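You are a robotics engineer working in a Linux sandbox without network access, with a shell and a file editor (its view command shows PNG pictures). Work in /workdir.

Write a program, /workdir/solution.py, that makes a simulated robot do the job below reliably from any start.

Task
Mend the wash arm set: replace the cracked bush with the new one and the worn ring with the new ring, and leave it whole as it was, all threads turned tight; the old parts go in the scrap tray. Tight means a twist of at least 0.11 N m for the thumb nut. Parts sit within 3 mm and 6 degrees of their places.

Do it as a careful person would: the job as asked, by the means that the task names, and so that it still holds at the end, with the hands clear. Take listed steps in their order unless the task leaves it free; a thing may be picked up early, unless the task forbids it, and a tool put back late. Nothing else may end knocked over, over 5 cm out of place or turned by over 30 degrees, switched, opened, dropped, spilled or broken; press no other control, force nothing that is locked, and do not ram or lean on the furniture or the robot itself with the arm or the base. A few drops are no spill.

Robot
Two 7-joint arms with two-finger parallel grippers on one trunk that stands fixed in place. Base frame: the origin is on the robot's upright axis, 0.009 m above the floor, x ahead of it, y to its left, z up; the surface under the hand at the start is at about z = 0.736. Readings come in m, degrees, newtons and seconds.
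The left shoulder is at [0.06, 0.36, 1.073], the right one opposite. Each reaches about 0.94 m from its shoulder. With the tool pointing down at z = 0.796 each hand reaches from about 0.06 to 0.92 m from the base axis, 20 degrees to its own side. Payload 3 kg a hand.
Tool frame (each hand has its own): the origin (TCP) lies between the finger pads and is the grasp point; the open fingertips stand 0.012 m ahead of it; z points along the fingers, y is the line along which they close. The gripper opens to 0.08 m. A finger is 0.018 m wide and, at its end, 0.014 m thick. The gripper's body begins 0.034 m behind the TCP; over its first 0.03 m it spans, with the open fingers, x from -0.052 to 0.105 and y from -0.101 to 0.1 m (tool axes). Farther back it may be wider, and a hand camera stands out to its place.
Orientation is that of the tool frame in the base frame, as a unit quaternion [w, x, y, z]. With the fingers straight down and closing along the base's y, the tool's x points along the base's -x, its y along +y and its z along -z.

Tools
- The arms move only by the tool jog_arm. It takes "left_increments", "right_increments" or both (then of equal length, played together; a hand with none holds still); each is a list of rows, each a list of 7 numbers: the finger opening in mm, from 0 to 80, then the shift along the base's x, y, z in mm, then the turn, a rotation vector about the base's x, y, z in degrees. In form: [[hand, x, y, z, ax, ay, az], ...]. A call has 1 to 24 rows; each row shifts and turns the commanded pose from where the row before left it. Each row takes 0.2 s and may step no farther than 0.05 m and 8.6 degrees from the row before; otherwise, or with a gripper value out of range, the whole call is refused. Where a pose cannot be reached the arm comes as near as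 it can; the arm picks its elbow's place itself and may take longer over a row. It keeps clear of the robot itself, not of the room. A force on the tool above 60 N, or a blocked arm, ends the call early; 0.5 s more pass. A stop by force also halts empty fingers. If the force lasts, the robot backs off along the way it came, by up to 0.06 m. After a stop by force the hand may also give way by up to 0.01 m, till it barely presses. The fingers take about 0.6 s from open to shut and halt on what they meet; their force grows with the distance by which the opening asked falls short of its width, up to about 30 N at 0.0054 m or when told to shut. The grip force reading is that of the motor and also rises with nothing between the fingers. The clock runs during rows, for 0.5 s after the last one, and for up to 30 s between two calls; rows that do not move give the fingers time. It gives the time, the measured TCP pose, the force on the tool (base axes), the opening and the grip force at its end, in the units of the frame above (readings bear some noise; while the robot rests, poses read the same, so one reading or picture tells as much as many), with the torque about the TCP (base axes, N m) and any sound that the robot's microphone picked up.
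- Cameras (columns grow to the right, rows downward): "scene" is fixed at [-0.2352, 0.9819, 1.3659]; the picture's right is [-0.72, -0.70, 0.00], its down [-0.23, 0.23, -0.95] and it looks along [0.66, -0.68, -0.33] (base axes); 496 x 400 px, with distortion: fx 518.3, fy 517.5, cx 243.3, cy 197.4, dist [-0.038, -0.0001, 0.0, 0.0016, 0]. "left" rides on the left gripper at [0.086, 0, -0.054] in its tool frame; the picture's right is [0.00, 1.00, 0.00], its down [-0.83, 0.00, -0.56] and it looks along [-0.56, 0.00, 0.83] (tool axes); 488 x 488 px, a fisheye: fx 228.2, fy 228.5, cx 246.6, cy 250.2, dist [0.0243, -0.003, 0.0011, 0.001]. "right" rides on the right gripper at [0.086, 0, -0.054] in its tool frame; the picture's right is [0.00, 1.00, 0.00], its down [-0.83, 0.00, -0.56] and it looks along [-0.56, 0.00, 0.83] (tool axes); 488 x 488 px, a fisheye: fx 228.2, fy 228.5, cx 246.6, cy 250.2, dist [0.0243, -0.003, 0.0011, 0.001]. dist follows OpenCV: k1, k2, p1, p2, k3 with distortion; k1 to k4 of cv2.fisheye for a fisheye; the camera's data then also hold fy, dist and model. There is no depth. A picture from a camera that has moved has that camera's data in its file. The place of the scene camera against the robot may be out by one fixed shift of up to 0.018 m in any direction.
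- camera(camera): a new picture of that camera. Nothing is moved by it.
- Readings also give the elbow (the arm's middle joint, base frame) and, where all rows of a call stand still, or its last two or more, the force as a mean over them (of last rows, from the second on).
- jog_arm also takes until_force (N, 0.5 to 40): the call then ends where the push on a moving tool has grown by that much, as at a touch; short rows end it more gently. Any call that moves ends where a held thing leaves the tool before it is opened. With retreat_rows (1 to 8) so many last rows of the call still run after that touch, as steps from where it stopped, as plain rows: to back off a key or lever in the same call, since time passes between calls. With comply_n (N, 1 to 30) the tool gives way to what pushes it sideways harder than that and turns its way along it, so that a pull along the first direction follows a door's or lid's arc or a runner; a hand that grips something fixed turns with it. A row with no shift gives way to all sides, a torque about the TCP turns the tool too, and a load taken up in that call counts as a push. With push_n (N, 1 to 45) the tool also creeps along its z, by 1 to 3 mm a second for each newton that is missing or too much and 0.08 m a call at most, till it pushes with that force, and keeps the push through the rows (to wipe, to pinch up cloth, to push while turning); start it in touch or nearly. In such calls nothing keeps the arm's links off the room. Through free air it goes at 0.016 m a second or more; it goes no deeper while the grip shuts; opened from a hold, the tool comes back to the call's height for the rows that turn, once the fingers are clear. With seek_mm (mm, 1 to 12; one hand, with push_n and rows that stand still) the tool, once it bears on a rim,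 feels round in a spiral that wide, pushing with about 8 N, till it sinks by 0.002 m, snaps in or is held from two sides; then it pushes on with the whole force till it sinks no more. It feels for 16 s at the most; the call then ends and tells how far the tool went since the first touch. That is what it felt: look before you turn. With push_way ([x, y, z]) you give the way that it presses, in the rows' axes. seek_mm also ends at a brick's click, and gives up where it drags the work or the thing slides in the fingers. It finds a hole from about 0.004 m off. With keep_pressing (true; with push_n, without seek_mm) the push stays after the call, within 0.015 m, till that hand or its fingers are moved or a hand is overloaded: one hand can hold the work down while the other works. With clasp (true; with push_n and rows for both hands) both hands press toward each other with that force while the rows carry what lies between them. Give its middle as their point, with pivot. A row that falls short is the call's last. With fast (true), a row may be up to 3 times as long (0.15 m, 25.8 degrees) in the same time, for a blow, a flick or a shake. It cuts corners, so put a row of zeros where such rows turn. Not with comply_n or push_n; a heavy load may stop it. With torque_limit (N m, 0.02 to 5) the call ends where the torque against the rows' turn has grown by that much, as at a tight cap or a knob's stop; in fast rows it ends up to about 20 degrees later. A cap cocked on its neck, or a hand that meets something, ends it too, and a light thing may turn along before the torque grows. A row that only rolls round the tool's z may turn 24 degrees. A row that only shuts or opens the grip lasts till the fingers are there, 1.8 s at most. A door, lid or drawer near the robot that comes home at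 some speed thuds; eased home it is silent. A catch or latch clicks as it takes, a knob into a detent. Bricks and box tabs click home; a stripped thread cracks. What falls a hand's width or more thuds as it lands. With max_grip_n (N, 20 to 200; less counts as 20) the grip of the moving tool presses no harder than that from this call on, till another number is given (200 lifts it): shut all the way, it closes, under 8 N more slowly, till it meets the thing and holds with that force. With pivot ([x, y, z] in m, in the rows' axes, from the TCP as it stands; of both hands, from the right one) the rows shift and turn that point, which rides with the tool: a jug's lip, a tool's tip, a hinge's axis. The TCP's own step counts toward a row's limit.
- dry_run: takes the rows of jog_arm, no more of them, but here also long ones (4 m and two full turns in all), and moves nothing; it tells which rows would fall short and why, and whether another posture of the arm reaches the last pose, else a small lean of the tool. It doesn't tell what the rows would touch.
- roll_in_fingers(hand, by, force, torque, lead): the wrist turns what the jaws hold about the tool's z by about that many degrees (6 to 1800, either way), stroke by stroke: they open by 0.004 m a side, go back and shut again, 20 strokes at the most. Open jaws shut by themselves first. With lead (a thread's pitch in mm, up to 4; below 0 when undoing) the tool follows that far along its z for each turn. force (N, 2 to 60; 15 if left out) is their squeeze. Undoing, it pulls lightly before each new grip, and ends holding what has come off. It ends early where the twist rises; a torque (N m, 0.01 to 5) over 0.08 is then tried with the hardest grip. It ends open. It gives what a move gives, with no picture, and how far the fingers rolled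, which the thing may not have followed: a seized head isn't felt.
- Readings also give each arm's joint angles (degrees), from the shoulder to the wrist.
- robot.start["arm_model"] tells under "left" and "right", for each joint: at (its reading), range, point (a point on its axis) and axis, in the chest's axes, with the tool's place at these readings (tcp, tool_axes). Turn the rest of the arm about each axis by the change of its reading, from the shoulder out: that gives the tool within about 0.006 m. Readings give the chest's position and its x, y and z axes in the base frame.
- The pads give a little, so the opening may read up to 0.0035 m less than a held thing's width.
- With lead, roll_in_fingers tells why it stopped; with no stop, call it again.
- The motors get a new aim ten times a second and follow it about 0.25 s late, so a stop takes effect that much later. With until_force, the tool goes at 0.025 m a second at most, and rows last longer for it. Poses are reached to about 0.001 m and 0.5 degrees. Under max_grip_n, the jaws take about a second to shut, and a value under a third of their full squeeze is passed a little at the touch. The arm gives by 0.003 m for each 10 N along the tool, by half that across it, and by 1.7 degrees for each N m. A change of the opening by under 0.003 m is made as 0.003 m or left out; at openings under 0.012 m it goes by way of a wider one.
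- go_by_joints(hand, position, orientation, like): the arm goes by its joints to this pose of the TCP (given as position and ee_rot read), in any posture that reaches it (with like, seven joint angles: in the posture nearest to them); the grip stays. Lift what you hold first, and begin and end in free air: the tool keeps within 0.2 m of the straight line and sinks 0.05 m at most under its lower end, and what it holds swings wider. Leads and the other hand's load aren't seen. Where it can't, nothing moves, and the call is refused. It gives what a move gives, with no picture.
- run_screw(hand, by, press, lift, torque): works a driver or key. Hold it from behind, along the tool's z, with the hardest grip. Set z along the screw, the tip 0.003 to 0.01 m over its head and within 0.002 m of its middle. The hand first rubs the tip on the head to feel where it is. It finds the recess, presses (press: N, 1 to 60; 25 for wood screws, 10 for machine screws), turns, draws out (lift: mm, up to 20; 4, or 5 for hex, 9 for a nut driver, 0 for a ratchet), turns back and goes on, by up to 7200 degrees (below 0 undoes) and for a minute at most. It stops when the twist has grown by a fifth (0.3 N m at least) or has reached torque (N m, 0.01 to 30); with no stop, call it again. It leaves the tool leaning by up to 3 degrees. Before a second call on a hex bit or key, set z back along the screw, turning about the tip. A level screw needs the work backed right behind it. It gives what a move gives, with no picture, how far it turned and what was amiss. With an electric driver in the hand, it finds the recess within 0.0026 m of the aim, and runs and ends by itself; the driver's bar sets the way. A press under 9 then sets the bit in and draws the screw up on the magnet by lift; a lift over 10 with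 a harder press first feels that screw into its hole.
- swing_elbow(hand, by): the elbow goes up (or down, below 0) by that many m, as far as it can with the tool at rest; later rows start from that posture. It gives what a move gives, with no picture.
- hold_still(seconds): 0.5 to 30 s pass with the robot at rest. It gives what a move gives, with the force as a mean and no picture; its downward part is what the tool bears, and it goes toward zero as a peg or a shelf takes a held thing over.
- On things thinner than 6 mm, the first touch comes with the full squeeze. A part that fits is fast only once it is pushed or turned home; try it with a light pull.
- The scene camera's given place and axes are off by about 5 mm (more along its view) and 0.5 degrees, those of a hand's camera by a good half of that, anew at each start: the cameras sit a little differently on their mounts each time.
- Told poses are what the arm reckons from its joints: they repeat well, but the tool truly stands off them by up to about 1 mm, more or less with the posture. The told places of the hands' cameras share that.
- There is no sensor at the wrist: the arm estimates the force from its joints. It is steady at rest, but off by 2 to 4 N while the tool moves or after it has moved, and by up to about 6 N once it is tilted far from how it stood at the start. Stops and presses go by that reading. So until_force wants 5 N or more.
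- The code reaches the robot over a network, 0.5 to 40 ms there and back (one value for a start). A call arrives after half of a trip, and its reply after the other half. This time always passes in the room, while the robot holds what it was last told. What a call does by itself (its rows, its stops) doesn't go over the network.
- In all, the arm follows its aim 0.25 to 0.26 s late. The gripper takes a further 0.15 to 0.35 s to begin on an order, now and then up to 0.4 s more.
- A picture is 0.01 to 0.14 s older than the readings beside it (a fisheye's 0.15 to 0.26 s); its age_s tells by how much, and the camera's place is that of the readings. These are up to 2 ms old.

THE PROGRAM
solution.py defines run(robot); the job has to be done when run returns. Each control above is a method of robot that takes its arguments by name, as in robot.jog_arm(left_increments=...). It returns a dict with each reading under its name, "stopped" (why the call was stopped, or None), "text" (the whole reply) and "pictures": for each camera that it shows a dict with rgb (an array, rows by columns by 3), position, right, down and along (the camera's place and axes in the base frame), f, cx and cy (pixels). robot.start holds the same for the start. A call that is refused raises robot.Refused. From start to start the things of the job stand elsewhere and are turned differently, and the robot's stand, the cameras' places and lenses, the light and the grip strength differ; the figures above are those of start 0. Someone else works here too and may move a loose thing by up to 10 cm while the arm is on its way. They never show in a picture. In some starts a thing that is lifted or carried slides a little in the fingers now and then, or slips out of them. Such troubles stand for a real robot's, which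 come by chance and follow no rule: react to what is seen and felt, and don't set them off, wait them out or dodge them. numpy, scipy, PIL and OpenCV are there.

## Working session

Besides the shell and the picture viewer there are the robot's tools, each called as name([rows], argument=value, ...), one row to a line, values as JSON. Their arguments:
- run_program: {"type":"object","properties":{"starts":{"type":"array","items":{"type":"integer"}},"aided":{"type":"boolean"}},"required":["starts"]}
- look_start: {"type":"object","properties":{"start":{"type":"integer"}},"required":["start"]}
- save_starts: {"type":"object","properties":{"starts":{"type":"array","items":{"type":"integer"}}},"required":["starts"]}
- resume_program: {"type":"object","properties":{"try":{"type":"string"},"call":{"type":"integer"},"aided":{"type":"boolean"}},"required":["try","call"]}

Start 0 reads:
time: 0.0
left_position: [0.6321, 0.2632, 1.0589]
left_ee_rot: [0.0, 0.001, 1.0, 0.001]
left_contact_force: [0.0, 0.0, 0.0]
left_moment: [0.0, 0.0, 0.0]
left_opening: 0.0799
left_grip_force: 0.1
left_joint angles: [5.6, 6.2, 4.1, 112.5, -0.6, 61.3, 9.9]
left_elbow: [0.1751, 0.343, 1.3781]
right_position: [0.5446, -0.192, 1.1295]
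right_ee_rot: [0.0, 0.0, 1.0, 0.0]
right_contact_force: [0.0, 0.0, 0.0]
right_moment: [0.0, 0.0, 0.0]
right_opening: 0.0799
right_grip_force: 0.1
right_joint angles: [13.3, -8.2, 5.6, 119.2, 0.8, 68.9, 18.5]
right_elbow: [0.0939, -0.344, 1.3969]
chest position: [0.0001, 0.0001, 1.0728]
chest axes: [[1.0, -0.0002, 0.0], [0.0002, 1.0, 0.0], [0.0, 0.0, 1.0]]
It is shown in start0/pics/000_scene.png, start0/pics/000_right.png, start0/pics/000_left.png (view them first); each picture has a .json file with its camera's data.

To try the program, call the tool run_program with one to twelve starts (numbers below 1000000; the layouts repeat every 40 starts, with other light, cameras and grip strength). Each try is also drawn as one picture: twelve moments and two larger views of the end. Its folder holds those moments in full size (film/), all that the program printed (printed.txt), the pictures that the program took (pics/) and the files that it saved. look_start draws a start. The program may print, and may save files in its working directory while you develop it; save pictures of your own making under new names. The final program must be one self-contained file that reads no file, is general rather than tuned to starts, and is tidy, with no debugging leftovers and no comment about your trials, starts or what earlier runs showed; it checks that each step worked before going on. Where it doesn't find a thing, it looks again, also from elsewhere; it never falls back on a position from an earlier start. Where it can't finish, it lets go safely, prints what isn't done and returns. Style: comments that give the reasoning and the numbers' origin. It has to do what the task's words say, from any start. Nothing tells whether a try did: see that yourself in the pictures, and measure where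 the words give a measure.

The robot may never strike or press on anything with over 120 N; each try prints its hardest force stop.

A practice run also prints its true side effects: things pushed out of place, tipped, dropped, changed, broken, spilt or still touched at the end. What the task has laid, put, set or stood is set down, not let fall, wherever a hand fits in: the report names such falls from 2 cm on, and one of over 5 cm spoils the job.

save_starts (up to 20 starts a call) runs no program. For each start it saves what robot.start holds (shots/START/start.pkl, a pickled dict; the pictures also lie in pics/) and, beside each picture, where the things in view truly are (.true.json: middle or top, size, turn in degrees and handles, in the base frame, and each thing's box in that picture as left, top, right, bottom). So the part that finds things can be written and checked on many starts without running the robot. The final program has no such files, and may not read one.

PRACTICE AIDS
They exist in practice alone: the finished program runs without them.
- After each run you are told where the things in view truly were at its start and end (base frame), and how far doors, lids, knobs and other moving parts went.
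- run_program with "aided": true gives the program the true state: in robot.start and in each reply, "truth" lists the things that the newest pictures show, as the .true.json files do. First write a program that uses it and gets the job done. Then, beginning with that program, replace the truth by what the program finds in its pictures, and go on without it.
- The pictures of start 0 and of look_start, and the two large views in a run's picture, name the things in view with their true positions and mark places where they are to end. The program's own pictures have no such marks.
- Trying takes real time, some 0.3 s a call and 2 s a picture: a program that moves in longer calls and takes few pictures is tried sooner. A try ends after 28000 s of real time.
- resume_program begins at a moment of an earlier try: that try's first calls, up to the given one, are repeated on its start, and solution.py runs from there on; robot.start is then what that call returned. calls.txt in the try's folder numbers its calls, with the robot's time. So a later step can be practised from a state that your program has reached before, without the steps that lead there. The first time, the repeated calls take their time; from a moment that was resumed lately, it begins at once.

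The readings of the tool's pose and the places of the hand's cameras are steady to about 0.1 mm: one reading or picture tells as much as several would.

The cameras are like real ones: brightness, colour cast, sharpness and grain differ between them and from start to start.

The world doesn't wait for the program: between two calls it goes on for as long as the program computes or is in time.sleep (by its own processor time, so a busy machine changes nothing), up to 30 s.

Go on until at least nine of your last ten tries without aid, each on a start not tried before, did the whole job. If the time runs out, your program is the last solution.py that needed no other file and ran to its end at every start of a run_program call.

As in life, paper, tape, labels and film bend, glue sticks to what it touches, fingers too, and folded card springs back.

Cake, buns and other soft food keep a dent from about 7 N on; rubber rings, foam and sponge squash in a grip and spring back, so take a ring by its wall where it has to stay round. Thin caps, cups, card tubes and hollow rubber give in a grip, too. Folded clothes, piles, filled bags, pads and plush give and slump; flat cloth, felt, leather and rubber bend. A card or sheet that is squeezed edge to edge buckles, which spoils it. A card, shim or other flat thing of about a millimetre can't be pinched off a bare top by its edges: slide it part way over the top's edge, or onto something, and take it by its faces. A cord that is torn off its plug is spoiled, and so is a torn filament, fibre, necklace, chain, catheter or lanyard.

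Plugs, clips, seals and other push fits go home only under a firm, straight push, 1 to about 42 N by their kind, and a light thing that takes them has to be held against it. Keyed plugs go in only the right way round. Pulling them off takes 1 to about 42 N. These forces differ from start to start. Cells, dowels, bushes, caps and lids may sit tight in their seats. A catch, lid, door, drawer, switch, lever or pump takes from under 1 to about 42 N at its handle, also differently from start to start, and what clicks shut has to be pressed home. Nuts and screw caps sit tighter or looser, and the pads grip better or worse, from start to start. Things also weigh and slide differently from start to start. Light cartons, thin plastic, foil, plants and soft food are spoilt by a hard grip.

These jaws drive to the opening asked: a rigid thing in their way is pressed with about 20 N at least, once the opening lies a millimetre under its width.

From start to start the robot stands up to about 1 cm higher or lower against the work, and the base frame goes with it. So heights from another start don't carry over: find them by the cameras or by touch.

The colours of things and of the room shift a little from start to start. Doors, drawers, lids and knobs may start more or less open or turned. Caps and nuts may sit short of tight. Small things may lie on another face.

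```bash
cd /workdir; ls -laR . | head -50; cat start0/pics/*.json; nproc; free -g
```

```text
.:
total 16
drwxr-xr-x  4 agent agent 4096 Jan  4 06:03 .
drwxr-xr-x 22 root  root  4096 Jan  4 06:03 ..
drwxr-xr-x  2 agent agent 4096 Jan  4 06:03 pics
drwxr-xr-x  3 agent agent 4096 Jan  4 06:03 start0

./pics:
total 8
drwxr-xr-x 2 agent agent 4096 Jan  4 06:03 .
drwxr-xr-x 4 agent agent 4096 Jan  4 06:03 ..

./start0:
total 12
drwxr-xr-x 3 agent agent 4096 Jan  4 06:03 .
drwxr-xr-x 4 agent agent 4096 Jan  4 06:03 ..
drwxr-xr-x 2 agent agent 4096 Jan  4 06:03 pics

./start0/pics:
total 1036
drwxr-xr-x 2 agent agent   4096 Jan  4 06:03 .
drwxr-xr-x 3 agent agent   4096 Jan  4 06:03 ..
-rw-r--r-- 1 agent agent    269 Jan  1  1970 000_left.json
-rw-r--r-- 1 agent agent 379231 Jan  1  1970 000_left.png
-rw-r--r-- 1 agent agent    271 Jan  1  1970 000_right.json
-rw-r--r-- 1 agent agent 334164 Jan  1  1970 000_right.png
-rw-r--r-- 1 agent agent    275 Jan  1  1970 000_scene.json
-rw-r--r-- 1 agent agent 322054 Jan  1  1970 000_scene.png
{"position": [0.5462, 0.2624, 1.1132], "right": [0.0007, 1.0, 0.0015], "down": [0.8262, -0.0014, 0.5634], "along": [0.5634, 0.0008, -0.8262], "f": 228.2, "cx": 246.6, "cy": 250.2, "fy": 228.5, "dist": [0.0243, -0.003, 0.0011, 0.001], "model": "fisheye", "age_s": 0.202}{"position": [0.4578, -0.1929, 1.1842], "right": [-0.0006, 1.0, -0.0006], "down": [0.8256, 0.0008, 0.5643], "along": [0.5643, -0.0002, -0.8256], "f": 228.2, "cx": 246.6, "cy": 250.2, "fy": 228.5, "dist": [0.0243, -0.003, 0.0011, 0.001], "model": "fisheye", "age_s": 0.23}{"position": [-0.2352, 0.9819, 1.3659], "right": [-0.7176, -0.6965, 0.0], "down": [-0.2272, 0.2341, -0.9453], "along": [0.6584, -0.6783, -0.3262], "f": 518.3, "cx": 243.3, "cy": 197.4, "fy": 517.5, "dist": [-0.038, -0.0001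, 0.0, 0.0016, 0], "model": "radial", "age_s": 0.068}2
               total        used        free      shared  buff/cache   available
Mem:               3           0           3           0           0           3
Swap:              0           0           0
```

View /workdir/start0/pics/000_scene.png

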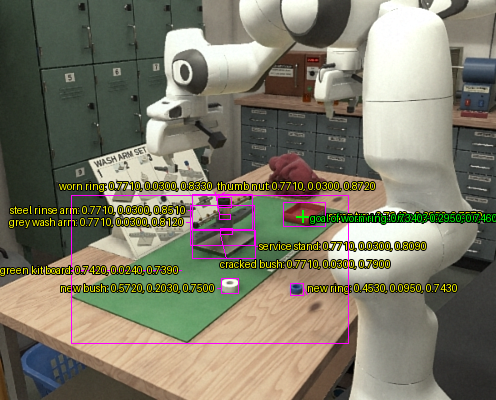

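View /workdir/start0/pics/000_right.png

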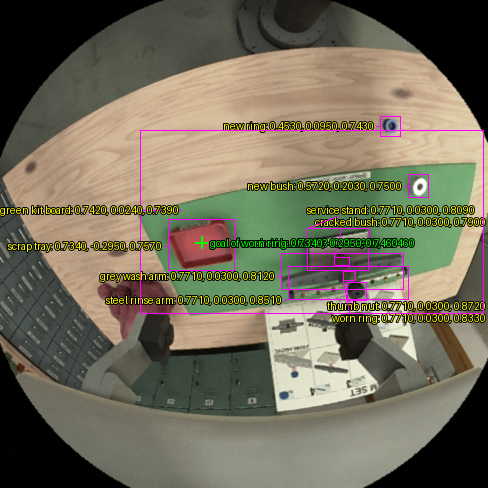

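View /workdir/start0/pics/000_left.png

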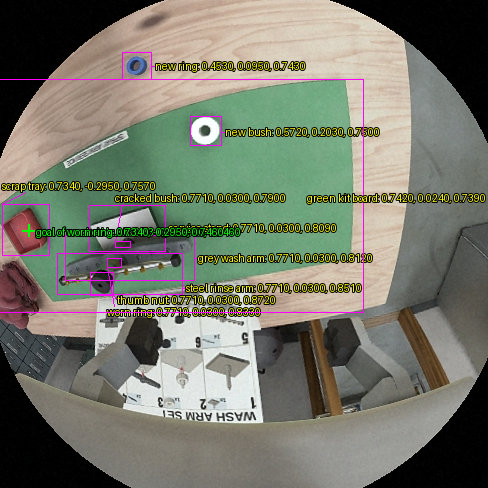

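save_starts(starts=[0,1,2,3,4,5,6,7,8,9,10,11,12,13,14,15,16,17,18,19])

```text
shots/0: start.pkl, pics/000_scene.true.json, pics/000_right.true.json, pics/000_left.true.json
shots/1: start.pkl, pics/000_scene.true.json, pics/000_right.true.json, pics/000_left.true.json
shots/2: start.pkl, pics/000_scene.true.json, pics/000_right.true.json, pics/000_left.true.json
shots/3: start.pkl, pics/000_scene.true.json, pics/000_right.true.json, pics/000_left.true.json
shots/4: start.pkl, pics/000_scene.true.json, pics/000_right.true.json, pics/000_left.true.json
shots/5: start.pkl, pics/000_scene.true.json, pics/000_right.true.json, pics/000_left.true.json
shots/6: start.pkl, pics/000_scene.true.json, pics/000_right.true.json, pics/000_left.true.json
shots/7: start.pkl, pics/000_scene.true.json, pics/000_right.true.json, pics/000_left.true.json
shots/8: start.pkl, pics/000_scene.true.json, pics/000_right.true.json, pics/000_left.true.json
shots/9: start.pkl, pics/000_scene.true.json, pics/000_right.true.json, pics/000_left.true.json
shots/10: start.pkl, pics/000_scene.true.json, pics/000_right.true.json, pics/000_left.true.json
shots/11: start.pkl, pics/000_scene.true.json, pics/000_right.true.json, pics/000_left.true.json
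shots/12: start.pkl, pics/000_scene.true.json, pics/000_right.true.json, pics/000_left.true.json
shots/13: start.pkl, pics/000_scene.true.json, pics/000_right.true.json, pics/000_left.true.json
shots/14: start.pkl, pics/000_scene.true.json, pics/000_right.true.json, pics/000_left.true.json
shots/15: start.pkl, pics/000_scene.true.json, pics/000_right.true.json, pics/000_left.true.json
shots/16: start.pkl, pics/000_scene.true.json, pics/000_right.true.json, pics/000_left.true.json
shots/17: start.pkl, pics/000_scene.true.json, pics/000_right.true.json, pics/000_left.true.json
shots/18: start.pkl, pics/000_scene.true.json, pics/000_right.true.json, pics/000_left.true.json
shots/19: start.pkl, pics/000_scene.true.json, pics/000_right.true.json, pics/000_left.true.json
```

save_starts(starts=[20,21,22,23,24,25,26,27,28,29,30,31,32,33,34,35,36,37,38,39])

```text
shots/20: start.pkl, pics/000_scene.true.json, pics/000_right.true.json, pics/000_left.true.json
shots/21: start.pkl, pics/000_scene.true.json, pics/000_right.true.json, pics/000_left.true.json
shots/22: start.pkl, pics/000_scene.true.json, pics/000_right.true.json, pics/000_left.true.json
shots/23: start.pkl, pics/000_scene.true.json, pics/000_right.true.json, pics/000_left.true.json
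shots/24: start.pkl, pics/000_scene.true.json, pics/000_right.true.json, pics/000_left.true.json
shots/25: start.pkl, pics/000_scene.true.json, pics/000_right.true.json, pics/000_left.true.json
shots/26: start.pkl, pics/000_scene.true.json, pics/000_right.true.json, pics/000_left.true.json
shots/27: start.pkl, pics/000_scene.true.json, pics/000_right.true.json, pics/000_left.true.json
shots/28: start.pkl, pics/000_scene.true.json, pics/000_right.true.json, pics/000_left.true.json
shots/29: start.pkl, pics/000_scene.true.json, pics/000_right.true.json, pics/000_left.true.json
shots/30: start.pkl, pics/000_scene.true.json, pics/000_right.true.json, pics/000_left.true.json
shots/31: start.pkl, pics/000_scene.true.json, pics/000_right.true.json, pics/000_left.true.json
shots/32: start.pkl, pics/000_scene.true.json, pics/000_right.true.json, pics/000_left.true.json
shots/33: start.pkl, pics/000_scene.true.json, pics/000_right.true.json, pics/000_left.true.json
shots/34: start.pkl, pics/000_scene.true.json, pics/000_right.true.json, pics/000_left.true.json
shots/35: start.pkl, pics/000_scene.true.json, pics/000_right.true.json, pics/000_left.true.json
shots/36: start.pkl, pics/000_scene.true.json, pics/000_right.true.json, pics/000_left.true.json
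shots/37: start.pkl, pics/000_scene.true.json, pics/000_right.true.json, pics/000_left.true.json
shots/38: start.pkl, pics/000_scene.true.json, pics/000_right.true.json, pics/000_left.true.json
shots/39: start.pkl, pics/000_scene.true.json, pics/000_right.true.json, pics/000_left.true.json
```

```bash
cd /workdir; ls -R shots/0; cat shots/0/pics/000_left.true.json; echo; cat shots/0/pics/000_scene.true.json; python3 -c "
import pickle
d=pickle.load(open('shots/0/start.pkl','rb'))
for k,v in d.items():
    if k=='pictures':
        for c,p in v.items(): print(c,{a:(b if a!='rgb' else b.shape) for a,b in p.items()})
    else: print(k,repr(v))
"; python3 -V; pip list 2>/dev/null
```

```text
shots/0:
pics
start.pkl

shots/0/pics:
000_left.json
000_left.png
000_left.true.json
000_right.json
000_right.png
000_right.true.json
000_scene.json
000_scene.png
000_scene.true.json
{"time_s": 0.0, "things": [{"name": "new bush", "centre": [0.572, 0.203, 0.75], "size": [0.042, 0.042, 0.016], "yaw": 152.0, "tilt": 0, "foot_top_z": [0.742, 0.758], "box": [190, 116, 221, 145]}, {"name": "grey wash arm", "centre": [0.771, 0.03, 0.812], "size": [0.3, 0.05, 0.028], "yaw": -78.0, "tilt": 0, "foot_top_z": [0.798, 0.826], "box": [65, 235, 194, 280]}, {"name": "new ring", "centre": [0.453, 0.095, 0.743], "size": [0.03, 0.03, 0.014], "yaw": 96.0, "tilt": 0, "foot_top_z": [0.736, 0.75], "box": [122, 52, 151, 79]}, {"name": "steel rinse arm", "centre": [0.771, 0.03, 0.851], "size": [0.28, 0.036, 0.022], "yaw": -78.0, "tilt": 0, "foot_top_z": [0.84, 0.862], "box": [57, 253, 182, 294]}, {"name": "thumb nut", "centre": [0.771, 0.03, 0.872], "size": [0.036, 0.036, 0.018], "yaw": -78.0, "tilt": 0, "foot_top_z": [0.863, 0.881], "box": [90, 272, 113, 295]}, {"name": "cracked bush", "centre": [0.771, 0.03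, 0.79], "size": [0.042, 0.042, 0.016], "yaw": -78.0, "tilt": 0, "foot_top_z": [0.782, 0.798], "box": [115, 241, 130, 247]}, {"name": "worn ring", "centre": [0.771, 0.03, 0.833], "size": [0.03, 0.03, 0.014], "yaw": -78.0, "tilt": 0, "foot_top_z": [0.826, 0.84], "box": [107, 258, 121, 267]}, {"name": "scrap tray", "top": [0.734, -0.295, 0.746], "size": [0.12, 0.09], "yaw": -78.0}, {"name": "service stand", "centre": [0.771, 0.03, 0.809], "size": [0.15, 0.12, 0.133], "yaw": -78.0, "tilt": 0, "foot_top_z": [0.742, 0.875], "box": [89, 205, 165, 251]}, {"name": "green kit board", "centre": [0.742, 0.024, 0.739], "size": [0.88, 0.35, 0.006], "yaw": -78.0, "tilt": 0, "foot_top_z": [0.736, 0.742], "box": [-7, 79, 363, 312]}, {"name": "scrap tray", "centre": [0.734, -0.295, 0.757], "size": [0.13, 0.1, 0.03], "yaw": -78.0, "tilt": 0, "foot_top_z": [0.742, 0.772], "box": [2, 204, 49, 255]}]}
{"time_s": 0.0, "things": [{"name": "new bush", "centre": [0.572, 0.203, 0.75], "size": [0.042, 0.042, 0.016], "yaw": 152.0, "tilt": 0, "foot_top_z": [0.742, 0.758], "box": [221, 278, 238, 293]}, {"name": "grey wash arm", "centre": [0.771, 0.03, 0.812], "size": [0.3, 0.05, 0.028], "yaw": -78.0, "tilt": 0, "foot_top_z": [0.798, 0.826], "box": [190, 205, 254, 245]}, {"name": "new ring", "centre": [0.453, 0.095, 0.743], "size": [0.03, 0.03, 0.014], "yaw": 96.0, "tilt": 0, "foot_top_z": [0.736, 0.75], "box": [290, 283, 303, 295]}, {"name": "steel rinse arm", "centre": [0.771, 0.03, 0.851], "size": [0.28, 0.036, 0.022], "yaw": -78.0, "tilt": 0, "foot_top_z": [0.84, 0.862], "box": [192, 194, 252, 229]}, {"name": "thumb nut", "centre": [0.771, 0.03, 0.872], "size": [0.036, 0.036, 0.018], "yaw": -78.0, "tilt": 0, "foot_top_z": [0.863, 0.881], "box": [217, 197, 231, 207]}, {"name": "cracked bush", "centre":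 [0.771, 0.03, 0.79], "size": [0.042, 0.042, 0.016], "yaw": -78.0, "tilt": 0, "foot_top_z": [0.782, 0.798], "box": [220, 228, 232, 234]}, {"name": "worn ring", "centre": [0.771, 0.03, 0.833], "size": [0.03, 0.03, 0.014], "yaw": -78.0, "tilt": 0, "foot_top_z": [0.826, 0.84], "box": [219, 214, 230, 219]}, {"name": "scrap tray", "top": [0.734, -0.295, 0.746], "size": [0.12, 0.09], "yaw": -78.0}, {"name": "service stand", "centre": [0.771, 0.03, 0.809], "size": [0.15, 0.12, 0.133], "yaw": -78.0, "tilt": 0, "foot_top_z": [0.742, 0.875], "box": [192, 230, 255, 258]}, {"name": "green kit board", "centre": [0.742, 0.024, 0.739], "size": [0.88, 0.35, 0.006], "yaw": -78.0, "tilt": 0, "foot_top_z": [0.736, 0.742], "box": [71, 195, 348, 343]}, {"name": "scrap tray", "centre": [0.734, -0.295, 0.757], "size": [0.13, 0.1, 0.03], "yaw": -78.0, "tilt": 0, "foot_top_z": [0.742, 0.772], "box": [283, 202, 325, 226]}]}stopped None
text 'time: 0.0\nleft_position: [0.6321, 0.2632, 1.0589]\nleft_ee_rot: [0.0, 0.001, 1.0, 0.001]\nleft_contact_force: [0.0, 0.0, 0.0]\nleft_moment: [0.0, 0.0, 0.0]\nleft_opening: 0.0799\nleft_grip_force: 0.1\nleft_joint angles: [5.6, 6.2, 4.1, 112.5, -0.6, 61.3, 9.9]\nleft_elbow: [0.1751, 0.343, 1.3781]\nright_position: [0.5446, -0.192, 1.1295]\nright_ee_rot: [0.0, 0.0, 1.0, 0.0]\nright_contact_force: [0.0, 0.0, 0.0]\nright_moment: [0.0, 0.0, 0.0]\nright_opening: 0.0799\nright_grip_force: 0.1\nright_joint angles: [13.3, -8.2, 5.6, 119.2, 0.8, 68.9, 18.5]\nright_elbow: [0.0939, -0.344, 1.3969]\nchest position: [0.0001, 0.0001, 1.0728]\nchest axes: [[1.0, -0.0002, 0.0], [0.0002, 1.0, 0.0], [0.0, 0.0, 1.0]]'
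time 0.0
left_position [0.6321, 0.2632, 1.0589]
left_ee_rot [0.0, 0.001, 1.0, 0.001]
left_contact_force [0.0, 0.0, 0.0]
left_moment [0.0, 0.0, 0.0]
left_opening 0.0799
left_grip_force 0.1
left_joint angles [5.6, 6.2, 4.1, 112.5, -0.6, 61.3, 9.9]
left_elbow [0.1751, 0.343, 1.3781]
right_position [0.5446, -0.192, 1.1295]
right_ee_rot [0.0, 0.0, 1.0, 0.0]
right_contact_force [0.0, 0.0, 0.0]
right_moment [0.0, 0.0, 0.0]
right_opening 0.0799
right_grip_force 0.1
right_joint angles [13.3, -8.2, 5.6, 119.2, 0.8, 68.9, 18.5]
right_elbow [0.0939, -0.344, 1.3969]
chest position [0.0001, 0.0001, 1.0728]
chest axes [[1.0, -0.0002, 0.0], [0.0002, 1.0, 0.0], [0.0, 0.0, 1.0]]
scene {'position': array([-0.2352,  0.9819,  1.3659]), 'right': array([-0.7176, -0.6965,  0.    ]), 'down': array([-0.2272,  0.2341, -0.9453]), 'along': array([ 0.6584, -0.6783, -0.3262]), 'f': 518.3, 'cx': 243.3, 'cy': 197.4, 'fy': 517.5, 'dist': array([-0.038 , -0.0001,  0.    ,  0.0016,  0.    ]), 'model': 'radial', 'age_s': 0.068, 'rgb': (400, 496, 3)}
right {'position': array([ 0.4578, -0.1929,  1.1842]), 'right': array([-6.e-04,  1.e+00, -6.e-04]), 'down': array([8.256e-01, 8.000e-04, 5.643e-01]), 'along': array([ 5.643e-01, -2.000e-04, -8.256e-01]), 'f': 228.2, 'cx': 246.6, 'cy': 250.2, 'fy': 228.5, 'dist': array([ 0.0243, -0.003 ,  0.0011,  0.001 ]), 'model': 'fisheye', 'age_s': 0.23, 'rgb': (488, 488, 3)}
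left {'position': array([0.5462, 0.2624, 1.1132]), 'right': array([7.0e-04, 1.0e+00, 1.5e-03]), 'down': array([ 0.8262, -0.0014,  0.5634]), 'along': array([ 5.634e-01,  8.000e-04, -8.262e-01]), 'f': 228.2, 'cx': 246.6, 'cy': 250.2, 'fy': 228.5, 'dist': array([ 0.0243, -0.003 ,  0.0011,  0.001 ]), 'model': 'fisheye', 'age_s': 0.202, 'rgb': (488, 488, 3)}
arm_model {'left': {'at': [5.63, 6.2, 4.1, 112.54, -0.6, 61.29, 9.9], 'range': [[-164.0, 164.0], [-99.0, 99.0], [-164.0, 164.0], [6.0, 174.0], [-164.0, 164.0], [-33.0, 179.0], [-209.0, 119.0]], 'point': [[0.06, 0.36, 0.0], [0.06, 0.36, 0.0], [0.094, 0.3566, 0.3142], [0.1748, 0.3427, 0.3053], [0.5457, 0.2784, 0.193], [0.5457, 0.2784, 0.193], [0.6323, 0.2633, 0.086]], 'axis': [[0.0, 0.0, -1.0], [0.0982, 0.9952, 0.0], [-0.1075, 0.0106, -0.9941], [0.1687, 0.9856, -0.0077], [-0.8637, 0.1516, 0.4807], [0.1736, 0.9848, 0.0014], [0.0002, -0.0014, 1.0]], 'slides': [False, False, False, False, False, False, False], 'tcp': [0.6323, 0.2634, -0.014], 'tool_axes': [[-1.0, 0.0016, 0.0002], [0.0016, 1.0, 0.0014], [-0.0002, 0.0014, -1.0]]}, 'right': {'at': [13.29, -8.16, 5.57, 119.18, 0.79, 68.92, 18.52], 'range': [[-164.0, 164.0], [-99.0, 99.0], [-164.0, 164.0], [6.0, 174.0], [-164.0, 164.0], [-33.0, 179.0], [-209.0, 119.0]], 'point': [[0.06, -0.36, 0.0], [0.06, -0.36, 0.0], [0.0163, -0.3703, 0.3128], [0.0936, -0.3438, 0.3245], [0.4612, -0.2196, 0.2635], [0.4612, -0.2196, 0.2635], [0.5447, -0.1917, 0.1565]], 'axis': [[0.0, 0.0, 1.0], [-0.2298, 0.9732, 0.0], [-0.1381, -0.0326, 0.9899], [-0.3222, 0.9466, -0.0138], [0.885, 0.2961, -0.3592], [-0.3176, 0.9482, -0.001], [0.0008, -0.0008, -1.0]], 'slides': [False, False, False, False, False, False, False], 'tcp': [0.5448, -0.1918, 0.0565], 'tool_axes': [[-1.0, 0.0, -0.0008], [0.0, 1.0, -0.0008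], [0.0008, -0.0008, -1.0]]}}
Python 3.13.15
```

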